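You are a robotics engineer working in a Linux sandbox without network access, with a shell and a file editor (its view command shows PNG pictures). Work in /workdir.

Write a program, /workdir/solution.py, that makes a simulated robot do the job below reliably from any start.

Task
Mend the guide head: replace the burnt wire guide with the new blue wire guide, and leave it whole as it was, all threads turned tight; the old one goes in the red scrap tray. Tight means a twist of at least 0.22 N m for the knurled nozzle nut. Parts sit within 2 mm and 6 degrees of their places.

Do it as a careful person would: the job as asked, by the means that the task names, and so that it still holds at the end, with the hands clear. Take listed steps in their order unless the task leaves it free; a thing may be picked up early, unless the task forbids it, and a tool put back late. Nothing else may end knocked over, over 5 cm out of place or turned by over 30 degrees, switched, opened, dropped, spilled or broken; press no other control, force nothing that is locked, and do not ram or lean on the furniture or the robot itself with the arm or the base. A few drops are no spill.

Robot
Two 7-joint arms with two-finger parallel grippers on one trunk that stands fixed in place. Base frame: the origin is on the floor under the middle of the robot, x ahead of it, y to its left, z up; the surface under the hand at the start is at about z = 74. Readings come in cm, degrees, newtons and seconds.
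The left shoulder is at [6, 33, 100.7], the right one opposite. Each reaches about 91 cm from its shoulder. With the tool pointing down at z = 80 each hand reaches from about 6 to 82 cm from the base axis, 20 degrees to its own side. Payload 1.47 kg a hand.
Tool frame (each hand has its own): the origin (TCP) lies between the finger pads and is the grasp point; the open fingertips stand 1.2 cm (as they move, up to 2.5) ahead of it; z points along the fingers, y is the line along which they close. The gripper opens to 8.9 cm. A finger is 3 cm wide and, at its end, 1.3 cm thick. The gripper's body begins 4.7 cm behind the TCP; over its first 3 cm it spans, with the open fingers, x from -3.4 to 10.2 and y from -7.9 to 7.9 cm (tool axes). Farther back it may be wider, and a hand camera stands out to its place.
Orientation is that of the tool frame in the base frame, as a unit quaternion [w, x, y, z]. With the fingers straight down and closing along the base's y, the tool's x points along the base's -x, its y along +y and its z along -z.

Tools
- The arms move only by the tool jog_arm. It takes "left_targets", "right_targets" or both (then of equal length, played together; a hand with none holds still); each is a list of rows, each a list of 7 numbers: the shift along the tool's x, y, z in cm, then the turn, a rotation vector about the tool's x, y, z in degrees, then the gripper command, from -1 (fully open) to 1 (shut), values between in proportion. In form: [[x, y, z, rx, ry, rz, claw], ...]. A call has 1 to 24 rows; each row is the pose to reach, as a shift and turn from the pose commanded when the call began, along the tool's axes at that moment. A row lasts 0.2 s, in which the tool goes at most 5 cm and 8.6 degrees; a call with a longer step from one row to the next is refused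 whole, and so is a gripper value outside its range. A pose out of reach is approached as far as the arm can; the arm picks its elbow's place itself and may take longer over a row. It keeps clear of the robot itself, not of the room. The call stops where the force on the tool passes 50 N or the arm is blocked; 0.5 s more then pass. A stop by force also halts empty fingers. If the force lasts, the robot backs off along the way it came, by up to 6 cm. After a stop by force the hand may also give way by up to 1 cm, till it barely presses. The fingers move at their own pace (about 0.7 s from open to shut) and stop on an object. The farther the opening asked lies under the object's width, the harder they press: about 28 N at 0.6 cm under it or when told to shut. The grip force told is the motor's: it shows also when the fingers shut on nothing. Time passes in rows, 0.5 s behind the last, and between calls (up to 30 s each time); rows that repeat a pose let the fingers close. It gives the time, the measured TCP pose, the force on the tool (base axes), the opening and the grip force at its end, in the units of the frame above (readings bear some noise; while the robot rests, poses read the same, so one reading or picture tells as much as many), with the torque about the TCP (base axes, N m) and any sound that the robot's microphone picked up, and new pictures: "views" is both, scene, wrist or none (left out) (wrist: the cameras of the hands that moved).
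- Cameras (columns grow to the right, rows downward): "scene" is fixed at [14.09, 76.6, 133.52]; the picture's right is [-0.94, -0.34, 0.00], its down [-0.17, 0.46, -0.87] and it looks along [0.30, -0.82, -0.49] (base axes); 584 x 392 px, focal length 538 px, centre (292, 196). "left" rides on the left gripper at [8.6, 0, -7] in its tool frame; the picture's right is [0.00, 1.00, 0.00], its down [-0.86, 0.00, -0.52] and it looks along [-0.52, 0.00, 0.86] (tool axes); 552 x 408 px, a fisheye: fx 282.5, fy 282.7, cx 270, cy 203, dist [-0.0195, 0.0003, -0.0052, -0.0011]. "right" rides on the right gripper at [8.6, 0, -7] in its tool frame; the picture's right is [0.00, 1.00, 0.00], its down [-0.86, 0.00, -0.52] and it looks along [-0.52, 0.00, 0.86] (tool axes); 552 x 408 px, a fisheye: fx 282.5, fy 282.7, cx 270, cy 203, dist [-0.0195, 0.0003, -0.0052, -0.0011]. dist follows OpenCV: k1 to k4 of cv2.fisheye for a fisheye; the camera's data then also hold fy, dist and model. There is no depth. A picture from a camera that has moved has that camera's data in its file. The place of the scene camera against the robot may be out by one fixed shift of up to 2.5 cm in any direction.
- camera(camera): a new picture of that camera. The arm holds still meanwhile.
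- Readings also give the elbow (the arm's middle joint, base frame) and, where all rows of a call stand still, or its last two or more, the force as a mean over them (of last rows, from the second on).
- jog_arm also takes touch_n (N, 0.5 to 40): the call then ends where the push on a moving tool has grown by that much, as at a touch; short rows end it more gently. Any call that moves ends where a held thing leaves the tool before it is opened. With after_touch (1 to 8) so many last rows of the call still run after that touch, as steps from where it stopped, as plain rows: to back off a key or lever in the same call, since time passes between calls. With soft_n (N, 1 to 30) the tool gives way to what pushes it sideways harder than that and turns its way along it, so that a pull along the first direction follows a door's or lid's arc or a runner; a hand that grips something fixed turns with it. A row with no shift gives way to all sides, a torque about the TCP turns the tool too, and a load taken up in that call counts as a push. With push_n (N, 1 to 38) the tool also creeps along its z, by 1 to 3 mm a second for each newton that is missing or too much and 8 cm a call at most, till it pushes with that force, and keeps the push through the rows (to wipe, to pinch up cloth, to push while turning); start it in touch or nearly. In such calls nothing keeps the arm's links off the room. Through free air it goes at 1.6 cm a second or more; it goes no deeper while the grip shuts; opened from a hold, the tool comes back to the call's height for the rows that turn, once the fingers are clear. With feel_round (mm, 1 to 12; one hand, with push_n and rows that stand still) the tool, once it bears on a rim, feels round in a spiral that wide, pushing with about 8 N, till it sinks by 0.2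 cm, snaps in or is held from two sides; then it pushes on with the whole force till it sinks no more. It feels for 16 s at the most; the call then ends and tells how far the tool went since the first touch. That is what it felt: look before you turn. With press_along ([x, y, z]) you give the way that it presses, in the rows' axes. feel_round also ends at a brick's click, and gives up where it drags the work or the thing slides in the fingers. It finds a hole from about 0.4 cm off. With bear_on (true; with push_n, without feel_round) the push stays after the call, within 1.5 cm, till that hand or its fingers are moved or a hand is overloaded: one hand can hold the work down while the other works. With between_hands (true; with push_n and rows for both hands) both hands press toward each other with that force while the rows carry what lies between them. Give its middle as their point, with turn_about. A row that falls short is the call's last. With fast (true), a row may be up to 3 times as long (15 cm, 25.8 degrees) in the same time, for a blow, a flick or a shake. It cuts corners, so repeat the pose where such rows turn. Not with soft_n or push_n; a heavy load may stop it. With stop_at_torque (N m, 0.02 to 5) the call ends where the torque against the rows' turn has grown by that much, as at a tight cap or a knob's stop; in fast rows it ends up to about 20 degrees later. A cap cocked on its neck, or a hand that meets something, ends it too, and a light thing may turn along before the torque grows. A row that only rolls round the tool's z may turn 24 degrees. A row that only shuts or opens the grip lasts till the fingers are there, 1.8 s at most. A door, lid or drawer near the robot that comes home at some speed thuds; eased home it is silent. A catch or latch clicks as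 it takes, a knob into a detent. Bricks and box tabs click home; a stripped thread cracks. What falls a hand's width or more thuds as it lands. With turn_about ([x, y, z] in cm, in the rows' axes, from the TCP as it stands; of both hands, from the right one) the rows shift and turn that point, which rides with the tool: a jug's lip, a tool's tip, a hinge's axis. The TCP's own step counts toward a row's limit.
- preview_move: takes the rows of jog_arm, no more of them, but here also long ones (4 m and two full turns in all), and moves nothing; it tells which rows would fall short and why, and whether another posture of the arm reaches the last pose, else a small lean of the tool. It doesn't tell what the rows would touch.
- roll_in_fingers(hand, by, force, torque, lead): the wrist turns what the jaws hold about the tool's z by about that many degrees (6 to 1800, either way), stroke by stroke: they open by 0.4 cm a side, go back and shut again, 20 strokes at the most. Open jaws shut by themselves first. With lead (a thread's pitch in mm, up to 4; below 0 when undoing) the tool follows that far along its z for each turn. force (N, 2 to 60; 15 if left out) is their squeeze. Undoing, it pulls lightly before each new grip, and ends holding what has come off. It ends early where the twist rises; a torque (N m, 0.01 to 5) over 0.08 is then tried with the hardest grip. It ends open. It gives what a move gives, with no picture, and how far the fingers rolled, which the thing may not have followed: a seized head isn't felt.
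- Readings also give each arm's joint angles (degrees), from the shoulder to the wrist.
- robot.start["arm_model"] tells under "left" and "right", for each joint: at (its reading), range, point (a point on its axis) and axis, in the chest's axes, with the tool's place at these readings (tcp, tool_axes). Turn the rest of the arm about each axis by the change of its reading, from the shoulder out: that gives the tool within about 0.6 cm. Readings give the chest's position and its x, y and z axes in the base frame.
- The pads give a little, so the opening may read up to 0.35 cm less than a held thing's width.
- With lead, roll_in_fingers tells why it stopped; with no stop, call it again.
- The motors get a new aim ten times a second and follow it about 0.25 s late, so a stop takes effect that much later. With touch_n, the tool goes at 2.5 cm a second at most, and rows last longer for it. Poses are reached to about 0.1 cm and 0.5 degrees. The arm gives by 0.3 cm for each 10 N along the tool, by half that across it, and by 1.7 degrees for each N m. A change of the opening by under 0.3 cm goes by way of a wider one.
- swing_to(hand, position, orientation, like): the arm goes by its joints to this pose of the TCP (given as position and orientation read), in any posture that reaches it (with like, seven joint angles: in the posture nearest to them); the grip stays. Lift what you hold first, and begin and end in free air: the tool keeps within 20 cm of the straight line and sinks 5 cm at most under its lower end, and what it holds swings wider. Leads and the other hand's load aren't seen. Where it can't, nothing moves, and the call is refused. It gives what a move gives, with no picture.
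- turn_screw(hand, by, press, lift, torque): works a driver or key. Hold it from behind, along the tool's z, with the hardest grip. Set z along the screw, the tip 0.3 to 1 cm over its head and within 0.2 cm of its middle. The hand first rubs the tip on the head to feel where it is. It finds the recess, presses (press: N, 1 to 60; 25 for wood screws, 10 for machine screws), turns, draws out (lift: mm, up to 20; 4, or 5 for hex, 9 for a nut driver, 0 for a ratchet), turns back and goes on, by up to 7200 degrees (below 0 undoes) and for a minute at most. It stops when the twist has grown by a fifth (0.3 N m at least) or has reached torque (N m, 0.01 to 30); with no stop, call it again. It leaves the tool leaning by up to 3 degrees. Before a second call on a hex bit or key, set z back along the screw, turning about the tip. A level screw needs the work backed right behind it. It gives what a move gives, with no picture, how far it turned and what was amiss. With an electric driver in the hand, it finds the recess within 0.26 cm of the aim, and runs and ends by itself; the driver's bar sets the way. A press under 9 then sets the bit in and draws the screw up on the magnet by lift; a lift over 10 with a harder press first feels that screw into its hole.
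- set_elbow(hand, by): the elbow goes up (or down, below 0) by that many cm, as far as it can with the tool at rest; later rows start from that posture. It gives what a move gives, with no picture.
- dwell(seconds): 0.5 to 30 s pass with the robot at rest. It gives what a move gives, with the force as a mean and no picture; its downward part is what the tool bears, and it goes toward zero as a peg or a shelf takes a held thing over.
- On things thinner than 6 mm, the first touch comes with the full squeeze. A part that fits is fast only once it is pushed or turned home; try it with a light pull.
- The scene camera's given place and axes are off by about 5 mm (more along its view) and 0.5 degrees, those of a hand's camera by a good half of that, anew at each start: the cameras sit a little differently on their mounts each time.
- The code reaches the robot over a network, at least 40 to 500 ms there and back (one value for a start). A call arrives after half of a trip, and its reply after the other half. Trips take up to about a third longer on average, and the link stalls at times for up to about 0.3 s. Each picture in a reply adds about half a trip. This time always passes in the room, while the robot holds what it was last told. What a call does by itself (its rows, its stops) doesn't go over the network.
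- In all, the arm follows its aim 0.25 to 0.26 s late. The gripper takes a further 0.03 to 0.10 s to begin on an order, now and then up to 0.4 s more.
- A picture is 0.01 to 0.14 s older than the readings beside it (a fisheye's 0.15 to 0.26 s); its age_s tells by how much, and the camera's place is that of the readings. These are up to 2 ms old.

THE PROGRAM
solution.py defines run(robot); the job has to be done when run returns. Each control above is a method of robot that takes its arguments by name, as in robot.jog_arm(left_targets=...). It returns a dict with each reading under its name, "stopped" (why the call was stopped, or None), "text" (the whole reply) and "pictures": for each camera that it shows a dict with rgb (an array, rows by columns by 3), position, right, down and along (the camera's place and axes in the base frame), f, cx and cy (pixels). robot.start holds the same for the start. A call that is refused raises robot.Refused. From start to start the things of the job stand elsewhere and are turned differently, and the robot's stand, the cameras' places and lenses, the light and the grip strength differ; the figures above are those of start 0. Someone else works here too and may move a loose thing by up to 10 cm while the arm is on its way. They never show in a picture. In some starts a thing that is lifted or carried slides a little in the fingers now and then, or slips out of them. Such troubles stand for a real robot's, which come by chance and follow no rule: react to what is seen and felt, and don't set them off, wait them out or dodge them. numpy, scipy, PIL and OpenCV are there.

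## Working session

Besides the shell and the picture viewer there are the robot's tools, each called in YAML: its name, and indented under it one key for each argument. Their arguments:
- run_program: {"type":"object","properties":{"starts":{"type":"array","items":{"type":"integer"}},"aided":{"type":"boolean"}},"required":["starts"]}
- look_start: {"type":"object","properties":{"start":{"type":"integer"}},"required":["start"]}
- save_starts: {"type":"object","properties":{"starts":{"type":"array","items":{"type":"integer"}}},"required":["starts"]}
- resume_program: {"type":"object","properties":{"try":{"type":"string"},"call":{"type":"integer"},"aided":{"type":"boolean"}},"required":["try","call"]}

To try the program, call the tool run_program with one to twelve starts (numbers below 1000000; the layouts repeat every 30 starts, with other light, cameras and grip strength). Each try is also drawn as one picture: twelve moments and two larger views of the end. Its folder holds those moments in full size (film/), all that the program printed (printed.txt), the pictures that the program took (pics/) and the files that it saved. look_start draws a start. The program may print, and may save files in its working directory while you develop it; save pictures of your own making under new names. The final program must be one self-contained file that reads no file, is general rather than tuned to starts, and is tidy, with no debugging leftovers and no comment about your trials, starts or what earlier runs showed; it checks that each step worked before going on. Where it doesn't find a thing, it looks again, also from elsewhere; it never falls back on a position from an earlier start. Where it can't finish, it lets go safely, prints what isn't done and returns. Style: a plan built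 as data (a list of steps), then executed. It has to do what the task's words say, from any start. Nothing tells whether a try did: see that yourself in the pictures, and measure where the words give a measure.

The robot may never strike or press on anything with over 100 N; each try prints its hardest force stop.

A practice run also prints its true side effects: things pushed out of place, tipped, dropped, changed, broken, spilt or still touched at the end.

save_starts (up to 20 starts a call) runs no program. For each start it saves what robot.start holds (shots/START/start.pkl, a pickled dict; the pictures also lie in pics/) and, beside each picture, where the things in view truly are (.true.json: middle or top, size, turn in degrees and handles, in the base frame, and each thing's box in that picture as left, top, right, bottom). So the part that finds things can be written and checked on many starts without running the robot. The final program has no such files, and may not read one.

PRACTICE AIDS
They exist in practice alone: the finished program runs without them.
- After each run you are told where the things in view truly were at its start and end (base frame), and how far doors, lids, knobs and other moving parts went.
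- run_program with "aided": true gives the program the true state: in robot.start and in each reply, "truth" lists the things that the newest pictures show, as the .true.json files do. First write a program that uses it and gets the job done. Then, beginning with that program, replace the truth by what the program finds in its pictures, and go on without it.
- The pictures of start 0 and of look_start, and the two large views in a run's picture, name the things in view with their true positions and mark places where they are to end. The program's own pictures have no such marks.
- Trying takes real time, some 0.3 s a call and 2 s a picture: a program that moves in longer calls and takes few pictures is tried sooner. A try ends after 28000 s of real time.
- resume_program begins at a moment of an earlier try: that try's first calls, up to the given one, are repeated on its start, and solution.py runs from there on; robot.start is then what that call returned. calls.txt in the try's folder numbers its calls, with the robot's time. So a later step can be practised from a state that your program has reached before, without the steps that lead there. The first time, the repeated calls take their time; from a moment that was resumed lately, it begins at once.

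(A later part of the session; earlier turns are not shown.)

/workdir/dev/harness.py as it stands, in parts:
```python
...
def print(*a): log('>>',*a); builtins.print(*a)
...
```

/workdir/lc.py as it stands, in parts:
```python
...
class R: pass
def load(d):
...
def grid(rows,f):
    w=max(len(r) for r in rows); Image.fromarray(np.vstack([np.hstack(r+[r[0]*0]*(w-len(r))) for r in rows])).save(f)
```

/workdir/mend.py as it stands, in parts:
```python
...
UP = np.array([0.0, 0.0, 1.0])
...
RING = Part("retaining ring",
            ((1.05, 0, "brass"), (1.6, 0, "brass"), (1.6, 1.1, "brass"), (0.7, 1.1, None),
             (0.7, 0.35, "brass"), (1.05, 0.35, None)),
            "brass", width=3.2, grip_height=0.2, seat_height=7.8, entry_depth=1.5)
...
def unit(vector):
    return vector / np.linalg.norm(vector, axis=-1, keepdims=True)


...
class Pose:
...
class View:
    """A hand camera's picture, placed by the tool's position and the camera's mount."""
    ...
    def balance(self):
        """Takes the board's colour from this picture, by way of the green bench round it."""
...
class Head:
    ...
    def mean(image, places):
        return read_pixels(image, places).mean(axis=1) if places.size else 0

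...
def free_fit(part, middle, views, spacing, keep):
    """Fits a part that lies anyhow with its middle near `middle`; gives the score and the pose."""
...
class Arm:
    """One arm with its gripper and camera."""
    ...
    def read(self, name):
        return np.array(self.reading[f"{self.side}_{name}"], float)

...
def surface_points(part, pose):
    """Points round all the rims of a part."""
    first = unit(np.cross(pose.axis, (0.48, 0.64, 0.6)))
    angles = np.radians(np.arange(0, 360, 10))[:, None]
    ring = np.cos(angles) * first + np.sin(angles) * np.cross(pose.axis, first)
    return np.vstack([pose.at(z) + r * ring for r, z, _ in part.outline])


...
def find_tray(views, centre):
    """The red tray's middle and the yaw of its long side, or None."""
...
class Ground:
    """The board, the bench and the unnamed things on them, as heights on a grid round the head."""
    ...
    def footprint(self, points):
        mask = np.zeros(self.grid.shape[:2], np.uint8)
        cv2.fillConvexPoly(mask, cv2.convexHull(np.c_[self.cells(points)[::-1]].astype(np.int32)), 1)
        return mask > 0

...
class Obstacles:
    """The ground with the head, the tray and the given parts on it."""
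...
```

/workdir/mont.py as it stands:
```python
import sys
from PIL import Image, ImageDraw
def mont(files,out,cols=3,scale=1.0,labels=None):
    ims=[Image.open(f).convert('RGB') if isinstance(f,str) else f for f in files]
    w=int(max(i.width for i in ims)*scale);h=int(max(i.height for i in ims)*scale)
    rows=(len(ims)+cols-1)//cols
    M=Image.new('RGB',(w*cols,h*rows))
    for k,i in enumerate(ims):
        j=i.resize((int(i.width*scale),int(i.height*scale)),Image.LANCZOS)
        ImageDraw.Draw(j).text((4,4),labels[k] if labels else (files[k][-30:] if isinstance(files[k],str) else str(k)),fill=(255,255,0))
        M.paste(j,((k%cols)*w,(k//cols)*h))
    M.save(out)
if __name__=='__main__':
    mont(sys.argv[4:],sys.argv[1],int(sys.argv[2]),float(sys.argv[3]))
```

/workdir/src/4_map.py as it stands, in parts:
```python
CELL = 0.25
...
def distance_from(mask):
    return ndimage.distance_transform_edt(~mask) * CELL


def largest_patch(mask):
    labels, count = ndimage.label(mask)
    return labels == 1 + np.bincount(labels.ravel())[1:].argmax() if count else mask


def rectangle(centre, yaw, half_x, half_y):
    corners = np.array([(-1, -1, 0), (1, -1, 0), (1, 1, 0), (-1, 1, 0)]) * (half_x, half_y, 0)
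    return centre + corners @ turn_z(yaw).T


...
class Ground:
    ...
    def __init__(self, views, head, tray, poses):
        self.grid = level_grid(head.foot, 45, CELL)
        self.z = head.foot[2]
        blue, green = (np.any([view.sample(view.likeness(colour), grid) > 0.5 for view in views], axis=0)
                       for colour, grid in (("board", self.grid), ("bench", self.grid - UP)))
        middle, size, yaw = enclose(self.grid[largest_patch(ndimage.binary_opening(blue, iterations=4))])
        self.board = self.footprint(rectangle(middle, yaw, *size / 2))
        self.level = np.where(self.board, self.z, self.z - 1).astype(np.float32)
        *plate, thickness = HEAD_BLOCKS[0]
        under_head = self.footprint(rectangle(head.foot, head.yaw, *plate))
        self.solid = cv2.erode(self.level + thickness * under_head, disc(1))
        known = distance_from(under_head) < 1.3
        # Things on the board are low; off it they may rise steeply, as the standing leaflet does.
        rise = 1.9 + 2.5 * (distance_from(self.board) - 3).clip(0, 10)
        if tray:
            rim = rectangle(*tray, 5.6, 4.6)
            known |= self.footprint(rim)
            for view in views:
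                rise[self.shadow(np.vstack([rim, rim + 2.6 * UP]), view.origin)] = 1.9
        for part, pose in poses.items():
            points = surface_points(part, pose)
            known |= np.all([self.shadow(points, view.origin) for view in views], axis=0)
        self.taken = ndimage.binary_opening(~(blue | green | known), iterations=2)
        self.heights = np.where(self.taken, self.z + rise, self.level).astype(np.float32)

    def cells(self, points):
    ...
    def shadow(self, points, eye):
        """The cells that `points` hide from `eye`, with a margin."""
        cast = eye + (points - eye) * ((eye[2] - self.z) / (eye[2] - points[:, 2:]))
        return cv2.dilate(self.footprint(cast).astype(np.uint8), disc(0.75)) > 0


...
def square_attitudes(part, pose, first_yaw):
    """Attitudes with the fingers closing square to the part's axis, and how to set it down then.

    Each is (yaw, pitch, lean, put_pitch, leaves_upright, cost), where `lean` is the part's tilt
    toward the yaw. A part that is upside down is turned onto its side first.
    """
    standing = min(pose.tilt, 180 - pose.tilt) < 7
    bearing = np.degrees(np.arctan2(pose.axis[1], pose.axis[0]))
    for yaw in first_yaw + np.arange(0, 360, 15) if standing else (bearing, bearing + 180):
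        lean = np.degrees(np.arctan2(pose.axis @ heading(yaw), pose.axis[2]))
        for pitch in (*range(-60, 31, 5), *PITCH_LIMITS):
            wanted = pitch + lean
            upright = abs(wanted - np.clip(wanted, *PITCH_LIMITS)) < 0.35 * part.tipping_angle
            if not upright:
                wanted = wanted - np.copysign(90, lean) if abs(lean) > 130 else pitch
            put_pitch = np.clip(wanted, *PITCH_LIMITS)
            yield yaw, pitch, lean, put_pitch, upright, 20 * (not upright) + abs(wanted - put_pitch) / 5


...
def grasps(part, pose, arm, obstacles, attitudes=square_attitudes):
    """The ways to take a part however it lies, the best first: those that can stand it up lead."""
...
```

```bash
cd /workdir; cat > cq.py <<'E'
import pickle,numpy as np,sys
d,side,a,b=sys.argv[1],sys.argv[2],int(sys.argv[3]),int(sys.argv[4])
st,calls=pickle.load(open(f'runs/{d}/calls.pkl','rb'))
for i in range(a,b):
    n,k,c=calls[i]
    kk=' '.join(f'{x}={y}' if 'targets' not in x else f'{len(y)}x{np.round(y[-1],1).tolist()}' for x,y in k.items() if x!='views')
    print(i+1,kk,'|',c[side+'_position'],'F',c[side+'_contact_force'],'T',c[side+'_torque'][2],'w',c[side+'_width'],(c['stopped'] or '')[:40],c.get('sound') or '')
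E
python3 cq.py 029_start1 right 175 252 | sed 's/0\.0,/0,/g; s/-0,/0,/g'
```

```text
176 1x[0, 0, 0, 0, 0, 0, -0.4] | [33.26, 8.12, 84.84] F [-0.1, -0.3, 0.3] T -0.02 w 6.09  
177 2x[0.1, -0.1, 0.1, 0.2, -0.1, 0, -0.4] | [33.18, 8.06, 84.63] F [-0.6, 0.8, 0.1] T -0.02 w 6.09  
178 2x[0, 0, -0.1, -0.2, 0.1, 0, -0.4] | [33.17, 8.11, 84.76] F [0.5, 1.4, -0.8] T -0.02 w 6.09  
179 2x[0, -0.1, 0, 0.2, -0.1, 0, -0.4] | [33.16, 8.14, 84.77] F [-0.6, 0.4, 0.2] T 0.0 w 6.09  
180 2x[0, -0.1, 0, -0.2, 0.1, 0, -0.4] | [33.27, 8.01, 84.72] F [0.3, 0.3, -0.7] T 0.0 w 6.09  
181 2x[0.1, 0.1, 0, 0.3, -0.1, 0, -0.4] | [33.18, 8.11, 84.64] F [-0.6, -0.3, 0.6] T -0.01 w 6.09  
182 1x[0, 0, 0, 0, 0, 0, 1.0] | [33.12, 8.04, 84.64] F [0, -0.1, 0.7] T 0.01 w 4.5  
183 2x[0, 0, 0, 0, 0, 0, 1.0] | [33.12, 8.04, 84.64] F [0.4, 1.3, 0.0] T 0.05 w 4.5  
184 1x[0, 0, 0, 0, 0, 0, -0.3] | [33.12, 8.04, 84.64] F [-0.6, -0.6, -0.7] T -0.02 w 5.73  
185 13x[0, 0, 0, 0, 0, 240.1, -0.3] | [33.26, 7.93, 84.62] F [-0.8, -0.7, 0.1] T 0.03 w 5.73  
186 2x[-0.2, 0.1, -0.1, -0.1, -0.2, -0.4, -0.3] | [32.94, 8.13, 84.79] F [0.2, 0.5, -0.4] T 0.0 w 5.73  
187 2x[0.1, 0, 0.1, -0.1, -0.2, 0.3, -0.3] | [33.0, 8.04, 84.76] F [0.4, 0.1, -0.1] T 0.02 w 5.73  
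188 1x[0, 0, 0, 0, 0, 0, 1.0] | [32.99, 8.03, 84.77] F [0, 0.1, -0.3] T 0.01 w 4.48  
189 2x[0, 0, 0, 0, 0, 0, 1.0] | [32.99, 8.03, 84.77] F [-0.5, 0.2, 0.1] T 0.01 w 4.48  
190 16x[0, 0, -0.1, 0, 0, -240, 1.0] | [33.08, 7.94, 84.81] F [1.5, -2.7, 0.5] T -0.08 w 4.55  
191 1x[0, 0, 0, 0, 0, 0, -0.3] | [32.99, 8.06, 84.8] F [-0.1, -0.6, 0.2] T 0.04 w 5.68  
192 13x[0, 0, 0, 0, 0, 240, -0.3] | [33.09, 8.01, 84.84] F [-0.1, 0.4, 0.6] T 0.01 w 5.68  
193 2x[-0.1, 0.1, 0, -0.1, 0.1, -0.2, -0.3] | [32.94, 8.06, 84.77] F [-0.2, -0.4, 0.0] T 0.0 w 5.68  
194 2x[0.1, 0, -0.1, 0.1, 0.1, 0.1, -0.3] | [33.03, 8.12, 84.89] F [-0.3, -0.6, 0.0] T -0.02 w 5.68  
195 2x[0.1, 0.1, 0.1, 0.1, 0.1, 0, -0.3] | [33.0, 7.98, 84.89] F [-0.1, 0.2, -0.2] T 0.05 w 5.68  
196 2x[0, 0, 0.1, 0.1, 0.1, 0, -0.3] | [32.99, 7.98, 84.77] F [-0.2, 0.6, 1.2] T 0.0 w 5.68  
197 2x[0, 0, -0.1, 0.1, 0.1, 0, -0.3] | [33.1, 8.11, 84.88] F [0.5, -0.1, 0.1] T 0.0 w 5.68  
198 1x[0, 0, 0, 0, 0, 0, 1.0] | [32.95, 8.02, 84.76] F [-1.9, -2.5, 0.4] T 0.04 w 4.52  
199 2x[0, 0, 0, 0, 0, 0, 1.0] | [32.95, 8.03, 84.76] F [-1.9, -1.8, -0.3] T 0.01 w 4.52  
200 16x[0, 0, -0.1, 0, 0, -240, 1.0] | [32.99, 7.93, 84.89] F [-1.1, -3.8, 0.8] T -0.22 w 4.55  
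201 1x[0, 0, 0, 0, 0, 0, -0.3] | [33.02, 8.08, 84.93] F [0, 0.2, 0.4] T -0.01 w 5.72  
202 13x[0, 0, 0, 0, 0, 240.1, -0.3] | [32.99, 8.13, 84.87] F [-0.1, 0.2, 0.3] T -0.01 w 5.72  
203 2x[0.1, 0, -0.1, 0.2, -0.5, 0, -0.3] | [33.04, 8.03, 85.06] F [-0.8, -0.2, -0.2] T 0.0 w 5.72  
204 2x[0, 0, 0.1, 0.3, 0, 0.1, -0.3] | [32.92, 8.07, 84.86] F [-0.4, 0.8, 0.3] T -0.01 w 5.72  
205 2x[0.1, 0, -0.1, -0.3, 0, 0.1, -0.3] | [33.02, 7.96, 84.98] F [-0.2, 0.2, 1.1] T -0.01 w 5.72  
206 2x[-0.1, 0, 0, -0.3, 0, 0.1, -0.3] | [33.04, 8.01, 84.91] F [-0.4, 0.8, -0.2] T 0.01 w 5.72  
207 2x[0, 0, 0, 0.2, 0.1, -0.4, -0.3] | [33.03, 8.0, 84.9] F [-0.4, -0.1, 0.5] T 0.01 w 5.72  
208 1x[0, 0, 0, 0, 0, 0, 1.0] | [32.97, 8.0, 84.91] F [-2.4, -2.2, 0.7] T 0.02 w 4.54  
209 2x[0, 0, 0, 0, 0, 0, 1.0] | [32.97, 8.0, 84.91] F [-3.8, -2.3, 0.1] T 0.0 w 4.54  
210 16x[0, 0, -0.1, 0, 0, -240, 1.0] | [33.01, 7.85, 84.91] F [-1.5, -3.3, 0.8] T -0.24 w 4.6  
211 1x[0, 0, 0, 0, 0, 0, -0.3] | [33.02, 7.85, 84.92] F [-0.3, 0.1, 0.4] T 0.0 w 5.69  
212 12x[0, 0, 0, 0, 0, 239.8, -0.3] | [33.07, 8.01, 85.06] F [0.4, 0.7, 0.8] T 0.01 w 5.69  
213 2x[-0.1, 0, 0, -0.2, 0.1, 0.4, -0.3] | [32.99, 8.06, 84.98] F [0, -0.2, -0.5] T 0.03 w 5.69  
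214 2x[0, 0, -0.1, 0.3, 0.1, 0, -0.3] | [33.03, 8.05, 85.05] F [-0.2, 0.8, -1.0] T 0.0 w 5.69  
215 1x[0, 0, 0, 0, 0, 0, 1.0] | [32.95, 7.96, 85.07] F [-2.9, -2.0, 0.8] T 0.02 w 4.59  
216 2x[0, 0, 0, 0, 0, 0, 1.0] | [32.95, 7.96, 85.07] F [-2.8, -1.8, 1.7] T 0.01 w 4.59  
217 16x[0, 0, -0.1, 0, 0, -240, 1.0] | [32.98, 7.8, 85.03] F [0.6, -4.5, -1.2] T -0.29 w 4.59  
218 1x[0, 0, 0, 0, 0, 0, -0.3] | [32.98, 7.82, 85.05] F [0.7, -0.3, -0.3] T 0.02 w 5.63  
219 12x[0, 0, 0, 0, 0, 239.4, -0.3] | [32.94, 7.97, 85.1] F [0.5, 0.2, 0.8] T -0.03 w 5.63  
220 2x[0, -0.1, 0, 0, -0.3, 0.1, -0.3] | [32.98, 8.07, 85.11] F [-0.1, -0.1, 1.0] T 0.0 w 5.63  
221 2x[0, 0, 0, -0.1, 0.2, 0.5, -0.3] | [33.07, 7.97, 85.21] F [-0.8, 0.3, -0.8] T 0.0 w 5.63  
222 2x[-0.1, 0, 0.1, -0.1, 0.2, -0.1, -0.3] | [33.07, 8.14, 85.11] F [-0.1, -0.4, -0.1] T -0.03 w 5.63  
223 2x[0.1, 0.1, 0, 0, -0.3, -0.1, -0.3] | [32.95, 8.0, 85.08] F [0.3, 0.6, 0.1] T 0.0 w 5.63  
224 2x[0, -0.1, -0.1, -0.1, 0.2, 0, -0.3] | [33.11, 7.99, 85.11] F [-0.2, -0.6, 0.5] T 0.02 w 5.63  
225 1x[0, 0, 0, 0, 0, 0, 1.0] | [32.99, 7.93, 85.15] F [-1.8, -2.6, 0.7] T 0.0 w 4.62  
226 2x[0, 0, 0, 0, 0, 0, 1.0] | [33.0, 7.93, 85.15] F [-2.9, -2.5, 1.0] T 0.02 w 4.62  
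227 16x[0, 0, -0.1, 0, 0, -240, 1.0] | [33.05, 7.78, 85.14] F [-0.6, -5.3, 0.3] T -0.28 w 4.62  
228 8x[0, 0, -0.7, -0.2, 0, 0, 1.0] touch_n=4 | [33.05, 7.79, 85.14] F [-1.6, -5.2, 1.0] T -0.14 w 4.62 stopped in row 4 (right hand): the force 
229 1x[0, 0, 0, 0, 0, 0, -0.3] | [33.05, 7.8, 85.15] F [-0.7, 1.2, -0.5] T -0.03 w 5.65  
230 12x[0, 0, 0, 0, 0, 239.8, -0.3] | [33.06, 8.03, 85.12] F [-0.3, 0.6, -0.2] T -0.04 w 5.65  
231 2x[0, 0, 0, -0.2, 0.1, 0.3, -0.3] | [32.96, 8.05, 85.17] F [-0.6, -0.5, 0.8] T 0.01 w 5.65  
232 2x[0, 0, 0, 0.3, 0.1, 0.5, -0.3] | [33.02, 8.0, 85.18] F [-0.2, -0.8, 0.2] T 0.01 w 5.65  
233 2x[0, 0, 0, -0.1, -0.2, -0.4, -0.3] | [32.98, 8.04, 85.17] F [-0.3, 0.4, 0.7] T 0.0 w 5.65  
234 2x[0, 0, 0, -0.1, 0.1, 0, -0.3] | [33.06, 7.96, 85.05] F [0.4, -0.2, -0.6] T 0.01 w 5.65  
235 2x[-0.1, 0, -0.1, 0.1, 0.1, 0, -0.3] | [33.0, 8.05, 85.16] F [-0.2, -0.2, -0.6] T 0.01 w 5.65  
236 1x[0, 0, 0, 0, 0, 0, 1.0] | [32.96, 8.01, 85.15] F [-2.6, -2.2, 1.5] T -0.01 w 4.58  
237 2x[0, 0, 0, 0, 0, 0, 1.0] | [32.96, 8.02, 85.15] F [-2.6, -2.7, 1.5] T -0.01 w 4.58  
238 16x[0, 0, -0.1, 0, 0, -240, 1.0] | [32.84, 7.82, 85.11] F [-3.2, -5.7, -0.3] T -0.42 w 4.58  
239 8x[0, 0, -0.7, -0.3, 0, 0, 1.0] touch_n=4 | [32.97, 8.06, 85.5] F [-0.1, -0.2, 3.5] T 0.0 w 4.58 stopped in row 5 (right hand): the force 
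240 1x[0, 0, 0, 0, 0, 0, -0.3] | [32.88, 7.88, 85.11] F [-0.8, -0.4, 0.6] T 0.02 w 5.65  
241 12x[0, 0, 0, 0, 0, 239.2, -0.3] | [32.91, 7.84, 85.19] F [0.5, 0.9, -0.9] T 0.0 w 5.65  
242 2x[-0.1, -0.2, 0.1, 0.2, -0.2, 0.1, -0.3] | [32.91, 8.0, 85.08] F [-0.2, 0.4, 0.4] T -0.02 w 5.65  
243 2x[0, -0.1, -0.1, 0.2, -0.2, 0.1, -0.3] | [32.99, 8.03, 85.07] F [0.6, 0, 0.2] T 0.01 w 5.65  
244 2x[0, 0, -0.1, -0.2, 0.4, 0, -0.3] | [33.1, 8.04, 85.14] F [-0.9, -1.2, -0.6] T -0.04 w 5.65  
245 2x[0, 0.1, 0, 0.2, -0.2, 0.1, -0.3] | [32.98, 7.99, 85.12] F [0, 0, -0.1] T 0.02 w 5.65  
246 2x[0, 0, 0, -0.1, -0.1, -0.3, -0.3] | [32.96, 8.02, 85.1] F [0.2, 0.1, 0.1] T 0.05 w 5.65  
247 1x[0, 0, 0, 0, 0, 0, 1.0] | [32.96, 8.02, 85.11] F [-0.8, -0.4, -0.5] T -0.02 w 4.54  
248 2x[0, 0, 0, 0, 0, 0, 1.0] | [32.96, 8.02, 85.11] F [-0.3, 0.2, 0.8] T 0.02 w 4.54  
249 16x[0, 0, -0.1, 0, 0, -240, 1.0] | [33.15, 7.91, 85.22] F [2.7, -2.9, -0.6] T 0.01 w 4.43  
250 8x[0, 0, -0.7, 0, 0, 0, 1.0] touch_n=4 | [32.99, 8.09, 86.05] F [0.3, -0.1, -1.3] T 0.01 w 4.43  
251 9x[0, 0, -2.5, 0.1, 0, 0, 1.0] touch_n=7 | [32.95, 8.1, 88.47] F [0.4, -0.1, -0.5] T 0.01 w 4.43  
252 2x[0, 0, -2.2, 0.1, 0, 0, 1.0] | [33.01, 8.08, 90.65] F [-0.4, -0.7, -0.6] T 0.03 w 4.43  
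```

View /workdir/runs/029_start12/film.png

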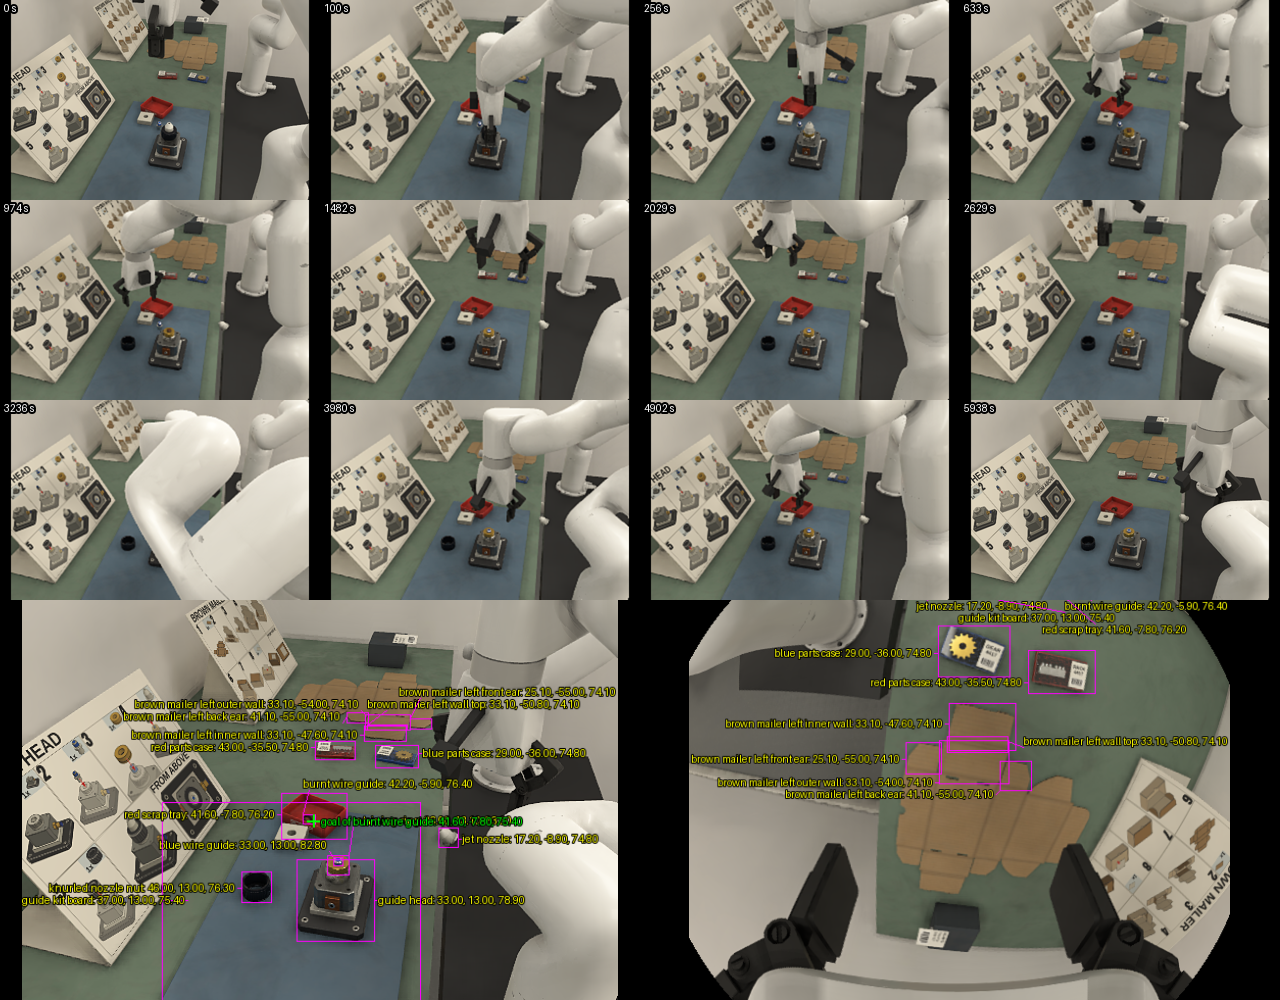

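```bash
cd /workdir; cat > ns.py <<'E'
import glob,re,pickle,numpy as np,sys
n=0;k=0
for d in sorted(glob.glob('runs/0*_start*')):
    if int(d[5:8])<int(sys.argv[1]): continue
    try: T=open(d+'/out.txt').read().split('\n')
    except: continue
    n+=1
    last=-9
    for i,l in enumerate(T):
        if 'DROP' in l: last=i
        if l.startswith('>>') and ('left the fingers' in l or 'shifted in' in l) and i-last>3:
            m=re.match(r'\[(\d+)\]',T[i+1]); pos=None
            try:
                st,calls=pickle.load(open(d+'/calls.pkl','rb')); j=int(m[1])
                nm,kw,c=calls[j-2]; side='left' if 'left_targets' in kw else 'right'
                pos=(calls[j-3][2][side+'_position'],c[side+'_position'])
            except Exception as e: pos=str(e)[:20]
            fr=[x for x in T[i:i+40] if 'free 25' in x][:1]
            print(d[5:],l[3:50],pos,fr[0][fr[0].find('at'):][:40] if fr else '', 'OK' if any('Done: the' in x for x in T) else 'FAIL'); k+=1
print(n,k)
E
python3 ns.py 12
```

```text
019_start16 set aside retaining ring: the part left the fin ([37.96, 13.1, 88.25], [43.02, 27.77, 88.38])  OK
021_start0 fit jet nozzle: the part left the fingers ([33.77, 0.02, 84.99], [39.58, 11.27, 84.98]) at [32.77 -2.07 76.28] tilt 108 err [-0. OK
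027_start11 fit blue wire guide: the part left the fingers ([40.39, 24.13, 81.85], [40.62, 24.07, 89.73]) at [39.94 25.16 76.01] tilt 72 err [-0.0 FAIL
027_start11 fit nozzle nut: the part left the fingers ([54.81, -8.08, 79.15], [55.14, -7.9, 95.83]) at [ 54.43 -10.73  75.4 ] tilt 174 err [ FAIL
027_start11 fit nozzle nut: the part left the fingers ([44.8, 8.72, 101.05], [44.82, 8.64, 95.08]) at [43.61  6.24 76.28] tilt 179 err [ 0. FAIL
027_start11 fit nozzle nut: the part left the fingers 'NoneType' object is  FAIL
027_start27 fit nozzle nut: the part left the fingers ([49.46, -1.87, 91.83], [42.29, -2.41, 91.94]) at [51.47 -2.17 76.3 ] tilt 179 err [-0. OK
027_start27 fit nozzle nut: the part left the fingers ([49.04, 2.81, 91.87], [43.5, -1.18, 91.94]) at [46.93  1.21 76.31] tilt 1 err [0.03  OK
027_start3 set aside nozzle nut: the part left the fingers ([67.15, -6.3, 90.73], [57.87, 2.64, 90.48]) at [56.74  3.29 76.19] tilt 1 err [-0.06 FAIL
028_start11 set aside retaining ring: the part left the fin ([33.0, 7.95, 85.55], [32.97, 8.0, 86.73]) at [33.01  7.95 83.35] tilt 2 err [ 0.01 FAIL
028_start11 fit retaining ring: the part left the fingers ([44.06, 16.91, 89.37], [36.32, 8.39, 89.44]) at [41.27 13.61 75.6 ] tilt 1 err [-0.03 FAIL
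028_start11 fit nozzle nut: the part left the fingers ([44.26, 8.21, 80.31], [44.53, 8.51, 84.95]) at [44.3   8.33 76.34] tilt 0 err [-0.   FAIL
028_start27 set aside retaining ring: the part left the fin ([38.08, 8.2, 88.22], [38.03, 11.0, 88.28]) at [38.04  9.72 75.57] tilt 1 err [0.04  OK
028_start27 fit blue wire guide: the part left the fingers ([54.05, -10.72, 89.46], [41.27, -1.89, 89.74]) at [47.68 -8.01 76.02] tilt 76 err [-0.0 OK
028_start27 fit nozzle nut: the part left the fingers ([49.37, -1.92, 80.36], [49.29, -1.89, 91.98]) at [49.5  -1.93 76.31] tilt 0 err [-0.   OK
028_start3 scrap burnt wire guide: the part left the finge ([74.66, -0.08, 80.47], [74.96, -0.16, 85.22]) at [73.38  2.46 75.92] tilt 77 err [-0.0 OK
028_start3 fit nozzle nut: the part left the fingers ([54.75, -1.09, 81.17], [54.77, -0.88, 83.2]) at [55.13 -0.62 77.23] tilt 91 err [-0.0 OK
029_start25 set aside nozzle nut: the part left the fingers ([42.68, 18.05, 77.63], [42.7, 18.07, 80.13]) at [42.9  18.01 76.23] tilt 1 err [-0.   FAIL
029_start25 fit blue wire guide: the part left the fingers ([48.54, 8.95, 89.65], [36.21, 19.29, 89.59]) at [ 25.79 -28.9   75.26] tilt 156 err [ FAIL
75 19
```

View /workdir/runs/029_start28/film.png

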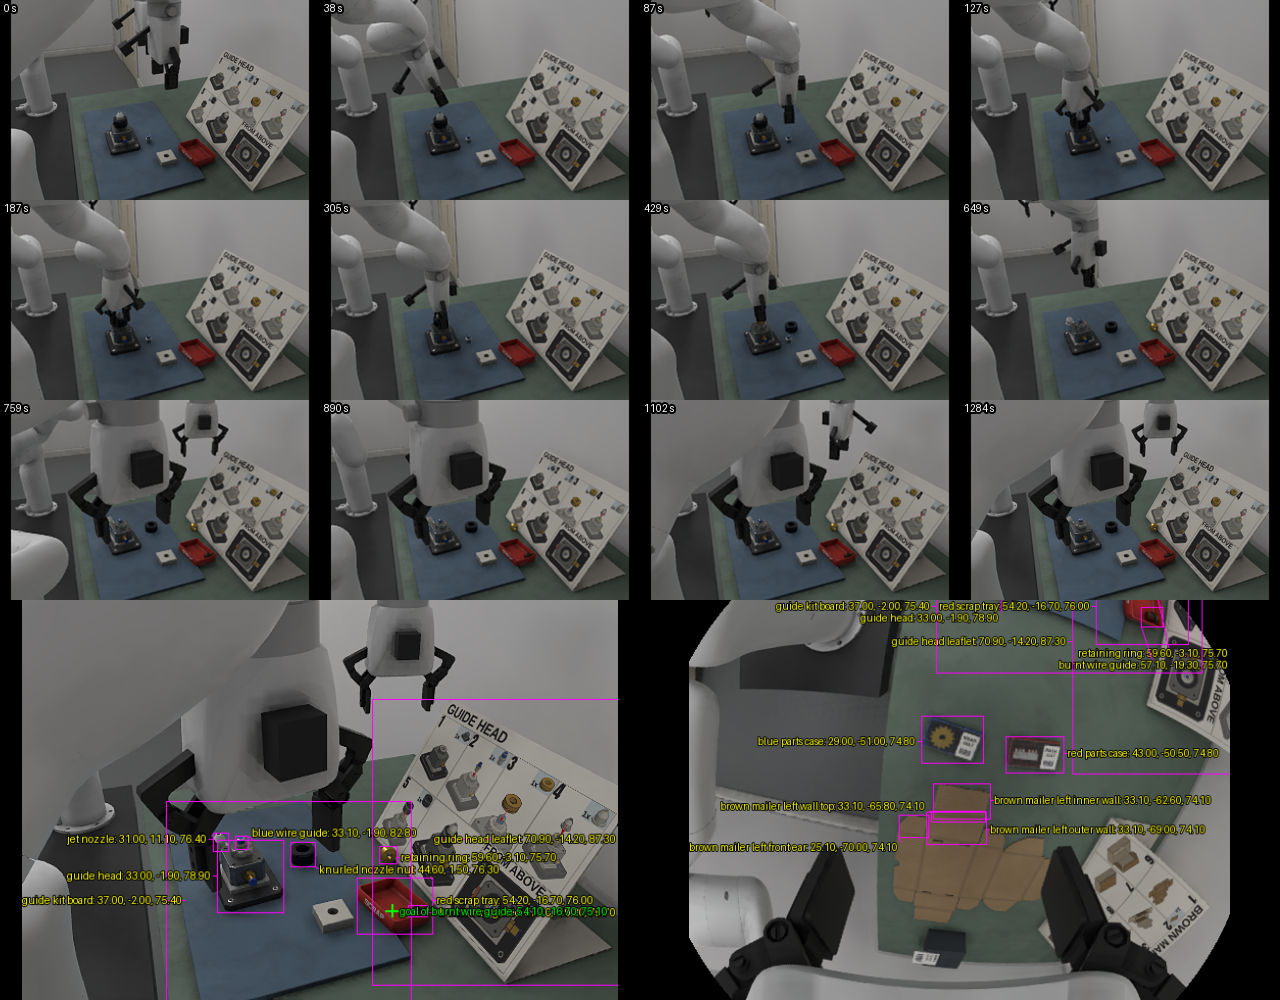

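```bash
cd /workdir; cat t15.py; grep -n "ring" runs/029_start28/out.txt | cut -c1-150 | sed -n 1,40p; grep -n "free 25" runs/029_start28/out.txt | cut -c1-130 | tail -12
```

```text
from lc import *
import mend
st,calls=pickle.load(open('runs/028_start11/calls.pkl','rb')); T=open('runs/028_start11/out.txt').read()
def ld(side,ncal):
    r=R(); r.start=st; arm=Arm(r,side); mount=arm.mount
    cur=None
    for l in T.split('\n'):
        m=re.search(r'survey (left|right)',l)
        if m: cur=m[1]
        m=re.search(r'\[(\d+)\] head \[(.*?)\] (\S+) moved .* n \d+ \[(.*?)\]',l)
        if m and cur==side and int(m[1])<=ncal: mount=mount+np.array(m[4].split(),float); head=Head(np.array(m[2].split(),float),float(m[3]))
    ids=[i+1 for i,(n,k,c) in enumerate(calls) if side in c['pictures']]
    def mk(i,bc=None):
        c=calls[i-1][2]; P=c['pictures'][side]; return View({**P,'rgb':cv2.imdecode(P['png'],1)},np.array(c[side+'_position']),mount,bc)
    S=[i for i in ids if i<=ncal][-7:-3]; bc=mk(S[0]).balance()
    return arm,head,[mk(i,bc) for i in S],lambda n:[mk(i,bc) for i in [i for i in ids if i<=n][-3:]]
for side,ncal,n,mid in (('right',887,901,(61.67,22.24,77.49)),('left',1140,1153,(61.16,22.02,77.6)),('left',817,868,(36.68,8.08,76.44))):
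    arm,head,S,near=ld(side,ncal); V=near(n); middle=np.array(mid)
    for _ in range(4):
        q,p=free_fit(NUT,middle,V,25,6); middle=p.at(1.23); print(q,middle,p.tilt)
    tray=find_tray(S,head.foot); g=Ground(S+V,head,tray,{NUT:p}); ob=Obstacles(g,head,tray,{}); print('buried',g.buries(surface_points(NUT,p)))
    for at in (square_attitudes,skew_attitudes):
        G=grasps(NUT,p,arm,ob,at); print(len(G),G[:1])
    if n==901:
        Image.fromarray(((ob.heights-73.5)*10).clip(0,255).astype(np.uint8)).resize((722,722),0).save('/tmp/h.png')
        grid([[v.rgb.astype(np.uint8) for v in V]],'/tmp/o.png')
50:[247] t 447.10 set_aside right retaining ring
53:    [254] slide ring 2 1.50 q 0.76 moved [ 0.   -0.04  0.  ] err [-0.08  0.08  0.01] true tilt 0
54:    [257] slide ring 2 0.20 q 0.70 moved [ 0.08 -0.01  0.  ] err [-0.01  0.07  0.01] true tilt 0
77:[344] t 603.10 fit right retaining ring
79:    [351] slide ring 2 1.50 q 1.07 moved [0.05 0.   0.  ] err [0.07 0.   0.01] true tilt 0
80:    [355] slide ring 2 0.20 q 0.93 moved [-0.03  0.02  0.  ] err [0.04 0.02 0.01] true tilt 0
82:   DROP 363 retaining ring row 20 of 24 [36.3  -4.67 89.44]
83:>> fit retaining ring: the part left the fingers
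89:[378] t 667.20 fit right retaining ring
90:[378] t 667.20 locate right retaining ring
93:>> fit retaining ring: the fingers cannot get at the retaining ring
99:[409] t 732.10 fit left retaining ring
100:[409] t 732.10 locate left retaining ring
103:>> fit retaining ring: the fingers cannot get at the retaining ring
109:[447] t 811.40 fit right retaining ring
110:[447] t 811.40 locate right retaining ring
113:>> fit retaining ring: the fingers cannot get at the retaining ring
119:[495] t 907.70 fit left retaining ring
120:[495] t 907.70 locate left retaining ring
123:>> fit retaining ring: the fingers cannot get at the retaining ring
129:[533] t 987.40 fit right retaining ring
130:[533] t 987.40 locate right retaining ring
133:>> fit retaining ring: the fingers cannot get at the retaining ring
139:[581] t 1081.80 fit left retaining ring
140:[581] t 1081.80 locate left retaining ring
143:>> fit retaining ring: the fingers cannot get at the retaining ring
149:[617] t 1157.10 fit right retaining ring
150:[617] t 1157.10 locate right retaining ring
153:>> fit retaining ring: the fingers cannot get at the retaining ring
159:[665] t 1252.10 fit left retaining ring
160:[665] t 1252.10 locate left retaining ring
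163:>> fit retaining ring: the fingers cannot get at the retaining ring
164:>> Not done: fit retaining ring; fit jet nozzle; fit nozzle nut; tighten nozzle nut
7:    [32] free 25 q 0.20 at [33.14 -6.86 79.57] tilt 133 err [-8.36 -1.46  3.17] true tilt 0 dt 3.18
9:    [45] free 25 q 0.67 at [41.51 -5.37 76.39] tilt 1 err [ 0.01  0.03 -0.01] true tilt 0 dt 3.80
28:    [139] free 25 q 0.58 at [33.   -1.96 83.63] tilt 1 err [ 0.    0.04 -0.07] true tilt 0 dt 2.98
92:    [391] free 25 q 0.46 at [59.69 -3.27 75.59] tilt 82 err [ 0.09 -0.17 -0.11] true tilt 90 dt 2.13
102:    [423] free 25 q 0.44 at [59.67 -3.23 75.72] tilt 56 err [ 0.07 -0.13  0.02] true tilt 90 dt 1.96
112:    [461] free 25 q 0.43 at [59.62 -2.9  75.64] tilt 59 err [ 0.02  0.2  -0.06] true tilt 90 dt 2.04
122:    [509] free 25 q 0.45 at [59.63 -3.19 75.63] tilt 55 err [ 0.03 -0.09 -0.07] true tilt 90 dt 2.09
132:    [547] free 25 q 0.48 at [59.69 -3.25 75.69] tilt 82 err [ 0.09 -0.15 -0.01] true tilt 90 dt 1.97
142:    [595] free 25 q 0.45 at [59.67 -3.34 76.  ] tilt 126 err [ 0.07 -0.24  0.3 ] true tilt 90 dt 2.28
152:    [631] free 25 q 0.42 at [59.62 -3.24 76.04] tilt 126 err [ 0.02 -0.14  0.34] true tilt 90 dt 2.42
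162:    [679] free 25 q 0.44 at [59.63 -3.23 75.63] tilt 55 err [ 0.03 -0.13 -0.07] true tilt 90 dt 2.38
```

```bash
cd /workdir; cat >> lc.py <<'E'
def ld(d,side,ncal):
    st,calls=pickle.load(open(f'runs/{d}/calls.pkl','rb')); T=open(f'runs/{d}/out.txt').read()
    r=R(); r.start=st; arm=Arm(r,side); mount=arm.mount; cur=None
    for l in T.split('\n'):
        m=re.search(r'survey (left|right)',l)
        if m: cur=m[1]
        m=re.search(r'\[(\d+)\] head \[(.*?)\] (\S+) moved .* n \d+( \[(.*?)\])?',l)
        if m and cur==side and int(m[1])<=ncal:
            head=Head(np.array(m[2].split(),float),float(m[3])); cal=bool(m[4])
            if cal: mount=mount+np.array(m[5].split(),float)
    ids=[i+1 for i,(n,k,c) in enumerate(calls) if side in (c.get('pictures') or {})]
    def mk(i,bc=None):
        c=calls[i-1][2]; P=c['pictures'][side]; return View({**P,'rgb':cv2.imdecode(P['png'],1)},np.array(c[side+'_position']),mount,bc)
    S=[i for i in ids if i<=ncal]; S=S[-7:-3] if cal else S[-4:]; bc=mk(S[0]).balance()
    return arm,head,[mk(i,bc) for i in S],lambda n,k=3:[mk(i,bc) for i in [i for i in ids if i<=n][-k:]]
E
cat > t16.py <<'E'
from lc import *
arm,head,S,near=ld('029_start28','right',378); V=near(391); middle=np.array([59.6,-3.1,75.7])
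q,p=free_fit(RING,middle,V,25,6); print(q,p)
tray=find_tray(S,head.foot); g=Ground(S+V,head,tray,{RING:p}); ob=Obstacles(g,head,tray,{})
h=np.dstack([((ob.heights-73.5)*10).clip(0,255).astype(np.uint8)]*3); h[g.footprint(surface_points(RING,p))]=(255,0,0)
h=cv2.resize(h,(408,408),interpolation=0); h=np.pad(h,((0,0),(0,144),(0,0)))
grid([[v.rgb.astype(np.uint8) for v in V[:2]],[V[2].rgb.astype(np.uint8),h]],'/tmp/o.png')
E
python3 t16.py
```

```text
0.4447892445287531 Pose(foot=array([59.59, -2.46, 75.29]), axis=array([ 0.11, -0.84,  0.53]))
```

View /tmp/o.png

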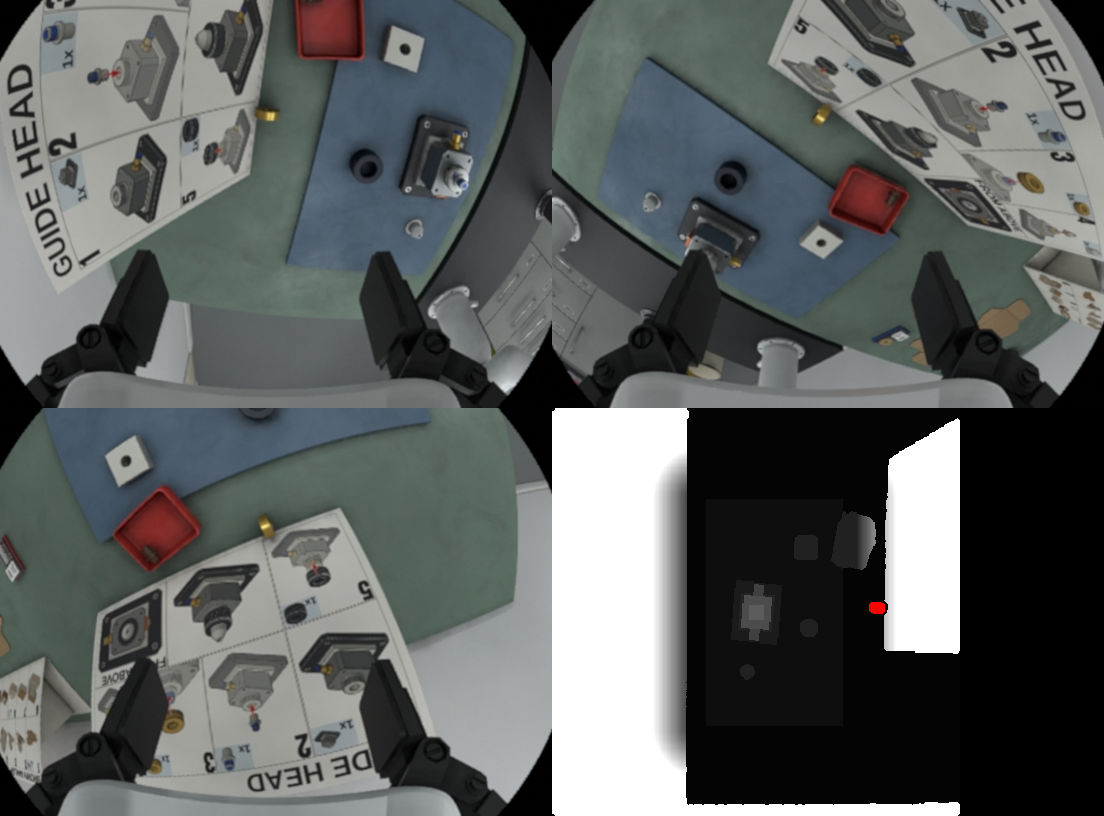

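```bash
cd /workdir; cp -r src src_v4; python3 - <<'E'
import json,glob
for s in (0,3,11,28):
    for f in glob.glob(f'shots/{s}/pics/*scene*.true.json'):
        J=json.load(open(f)); J=J if isinstance(J,list) else J.get('things',J)
        for t in J:
            if 'leaflet' in t['name'] or 'board' in t['name']: print(s,{k:v for k,v in t.items() if k!='box'})
E
```

```text
0 {'name': 'guide kit board', 'centre': [37.0, 13.0, 75.4], 'size': [50.0, 30.0, 2.8], 'yaw': -90.0, 'tilt': 0, 'foot_top_z': [74.0, 76.8]}
11 {'name': 'guide head leaflet', 'centre': [68.4, -1.7, 87.3], 'size': [42.0, 19.3, 26.5], 'yaw': -96.0, 'tilt': 0, 'foot_top_z': [74.0, 100.5]}
11 {'name': 'guide kit board', 'centre': [37.0, 8.0, 75.4], 'size': [50.0, 30.0, 2.8], 'yaw': -90.0, 'tilt': 0, 'foot_top_z': [74.0, 76.8]}
28 {'name': 'guide kit board', 'centre': [37.0, -2.0, 75.4], 'size': [50.0, 30.0, 2.8], 'yaw': -90.0, 'tilt': 0, 'foot_top_z': [74.0, 76.8]}
28 {'name': 'guide head leaflet', 'centre': [70.8, -14.2, 87.3], 'size': [42.0, 19.3, 26.5], 'yaw': -88.0, 'tilt': 0, 'foot_top_z': [74.0, 100.5]}
```

```bash
cd /workdir; python3 - <<'E'
import re
def sub(f,a,b):
    s=open(f).read(); assert s.count(a)==1,(f,a,s.count(a)); open(f,'w').write(s.replace(a,b))
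M='src/4_map.py'; J='src/5_job.py'
sub(M,'''        # Things on the board are low; off it they may rise steeply, as the standing leaflet does.
        rise = 1.9 + 2.5 * (distance_from(self.board) - 3).clip(0, 10)
        if tray:
            rim = rectangle(*tray, 5.6, 4.6)
            known |= self.footprint(rim)
            for view in views:
                rise[self.shadow(np.vstack([rim, rim + 2.6 * UP]), view.origin)] = 1.9
        for part, pose in poses.items():
            points = surface_points(part, pose)
            known |= np.all([self.shadow(points, view.origin) for view in views], axis=0)
        self.taken = ndimage.binary_opening(~(blue | green | known), iterations=2)
        self.heights = np.where(self.taken, self.z + rise, self.level).astype(np.float32)
''','''        bodies = [surface_points(part, pose) for part, pose in poses.items()]
        if tray:
            rim = rectangle(*tray, 5.1, 4.1)
            bodies.append(np.vstack([rim, rim + 2.6 * UP]))
        for points in bodies:
            known |= np.all([self.shadow(points, view.origin) for view in views], axis=0)
        self.taken = ndimage.binary_opening(~(blue | green | known), iterations=2)
        # Things on the board are low; off it they may rise steeply, as the standing leaflet does.
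        rise = 1.9 + 2.75 * depth_in(self.taken, self.board).clip(0, 9)
        self.heights = np.where(self.taken, self.z + rise, self.level).astype(np.float32)
''')
sub(M,'''def largest_patch(mask):''','''def depth_in(mask, origin):
    """How much of the shortest way from `origin` to each cell leads through `mask`."""
    distance, nearest = ndimage.distance_transform_edt(~origin, return_indices=True)
    cells = np.indices(mask.shape)
    ways = ((cells + share * (nearest - cells)).round().astype(int) for share in np.linspace(0, 1, 50))
    return CELL * distance * np.mean([mask[tuple(way)] for way in ways], axis=0)


def largest_patch(mask):''')
sub(M,"< 0.35 * part.tipping_angle","< 0.65 * part.tipping_angle")
E
cat src/build.sh; src/build.sh; cat > t16.py <<'E'
from lc import *
import time
arm,head,S,near=ld('029_start28','right',378); V=near(391); middle=np.array([59.6,-3.1,75.7])
p=Pose(np.array([59.6,-2.55,75.6]),np.array([0.05,-1,0.]));p.axis=unit(p.axis)
tray=find_tray(S,head.foot); t=time.time(); g=Ground(S+V,head,tray,{RING:p}); print(time.time()-t); ob=Obstacles(g,head,tray,{})
for at in (square_attitudes,skew_attitudes):
    G=grasps(RING,p,arm,ob,at); print(len(G),G[:1])
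H=[]
def hm(g,ob):
    h=np.dstack([((ob.heights-73.5)*10).clip(0,255).astype(np.uint8)]*3); h[g.taken&(ob.heights<78),1:]//=3; return h
h=hm(g,ob); h[g.footprint(surface_points(RING,p))]=(0,255,0); H.append(h)
for d,side,n in (('028_start3',None,0),('029_start1','right',17),('029_start20','left',0),('029_start12','left',0),('029_start10','right',0),('029_start18','left',0),('029_start22','left',0)):
    T=open(f'runs/{d}/out.txt').read(); side=re.search(r'survey (left|right)',T)[1]; n=int(re.search(r'\[(\d+)\] head',T)[1])
    arm,head,S,near=ld(d,side,n); tray=find_tray(S,head.foot); g=Ground(S,head,tray,{}); H.append(hm(g,Obstacles(g,head,tray,{})))
grid([H[:4],H[4:]],'/tmp/o.png')
E
python3 t16.py
```

```text
#!/bin/bash
cd /workdir; cat src/[0-9]_*.py > mend.py
if [ -n "$1" ]; then cat mend.py "$@" > solution.py; fi
0.5163304805755615
0 []
0 []Traceback (most recent call last):
  File "/workdir/t16.py", line 14, in <module>
    arm,head,S,near=ld(d,side,n); tray=find_tray(S,head.foot); g=Ground(S,head,tray,{}); H.append(hm(g,Obstacles(g,head,tray,{})))
                    ~~^^^^^^^^^^
  File "/workdir/lc.py", line 48, in ld
    S=[i for i in ids if i<=ncal]; S=S[-7:-3] if cal else S[-4:]; bc=mk(S[0]).balance()
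                                                 ^^^
UnboundLocalError: cannot access local variable 'cal' where it is not associated with a value
```

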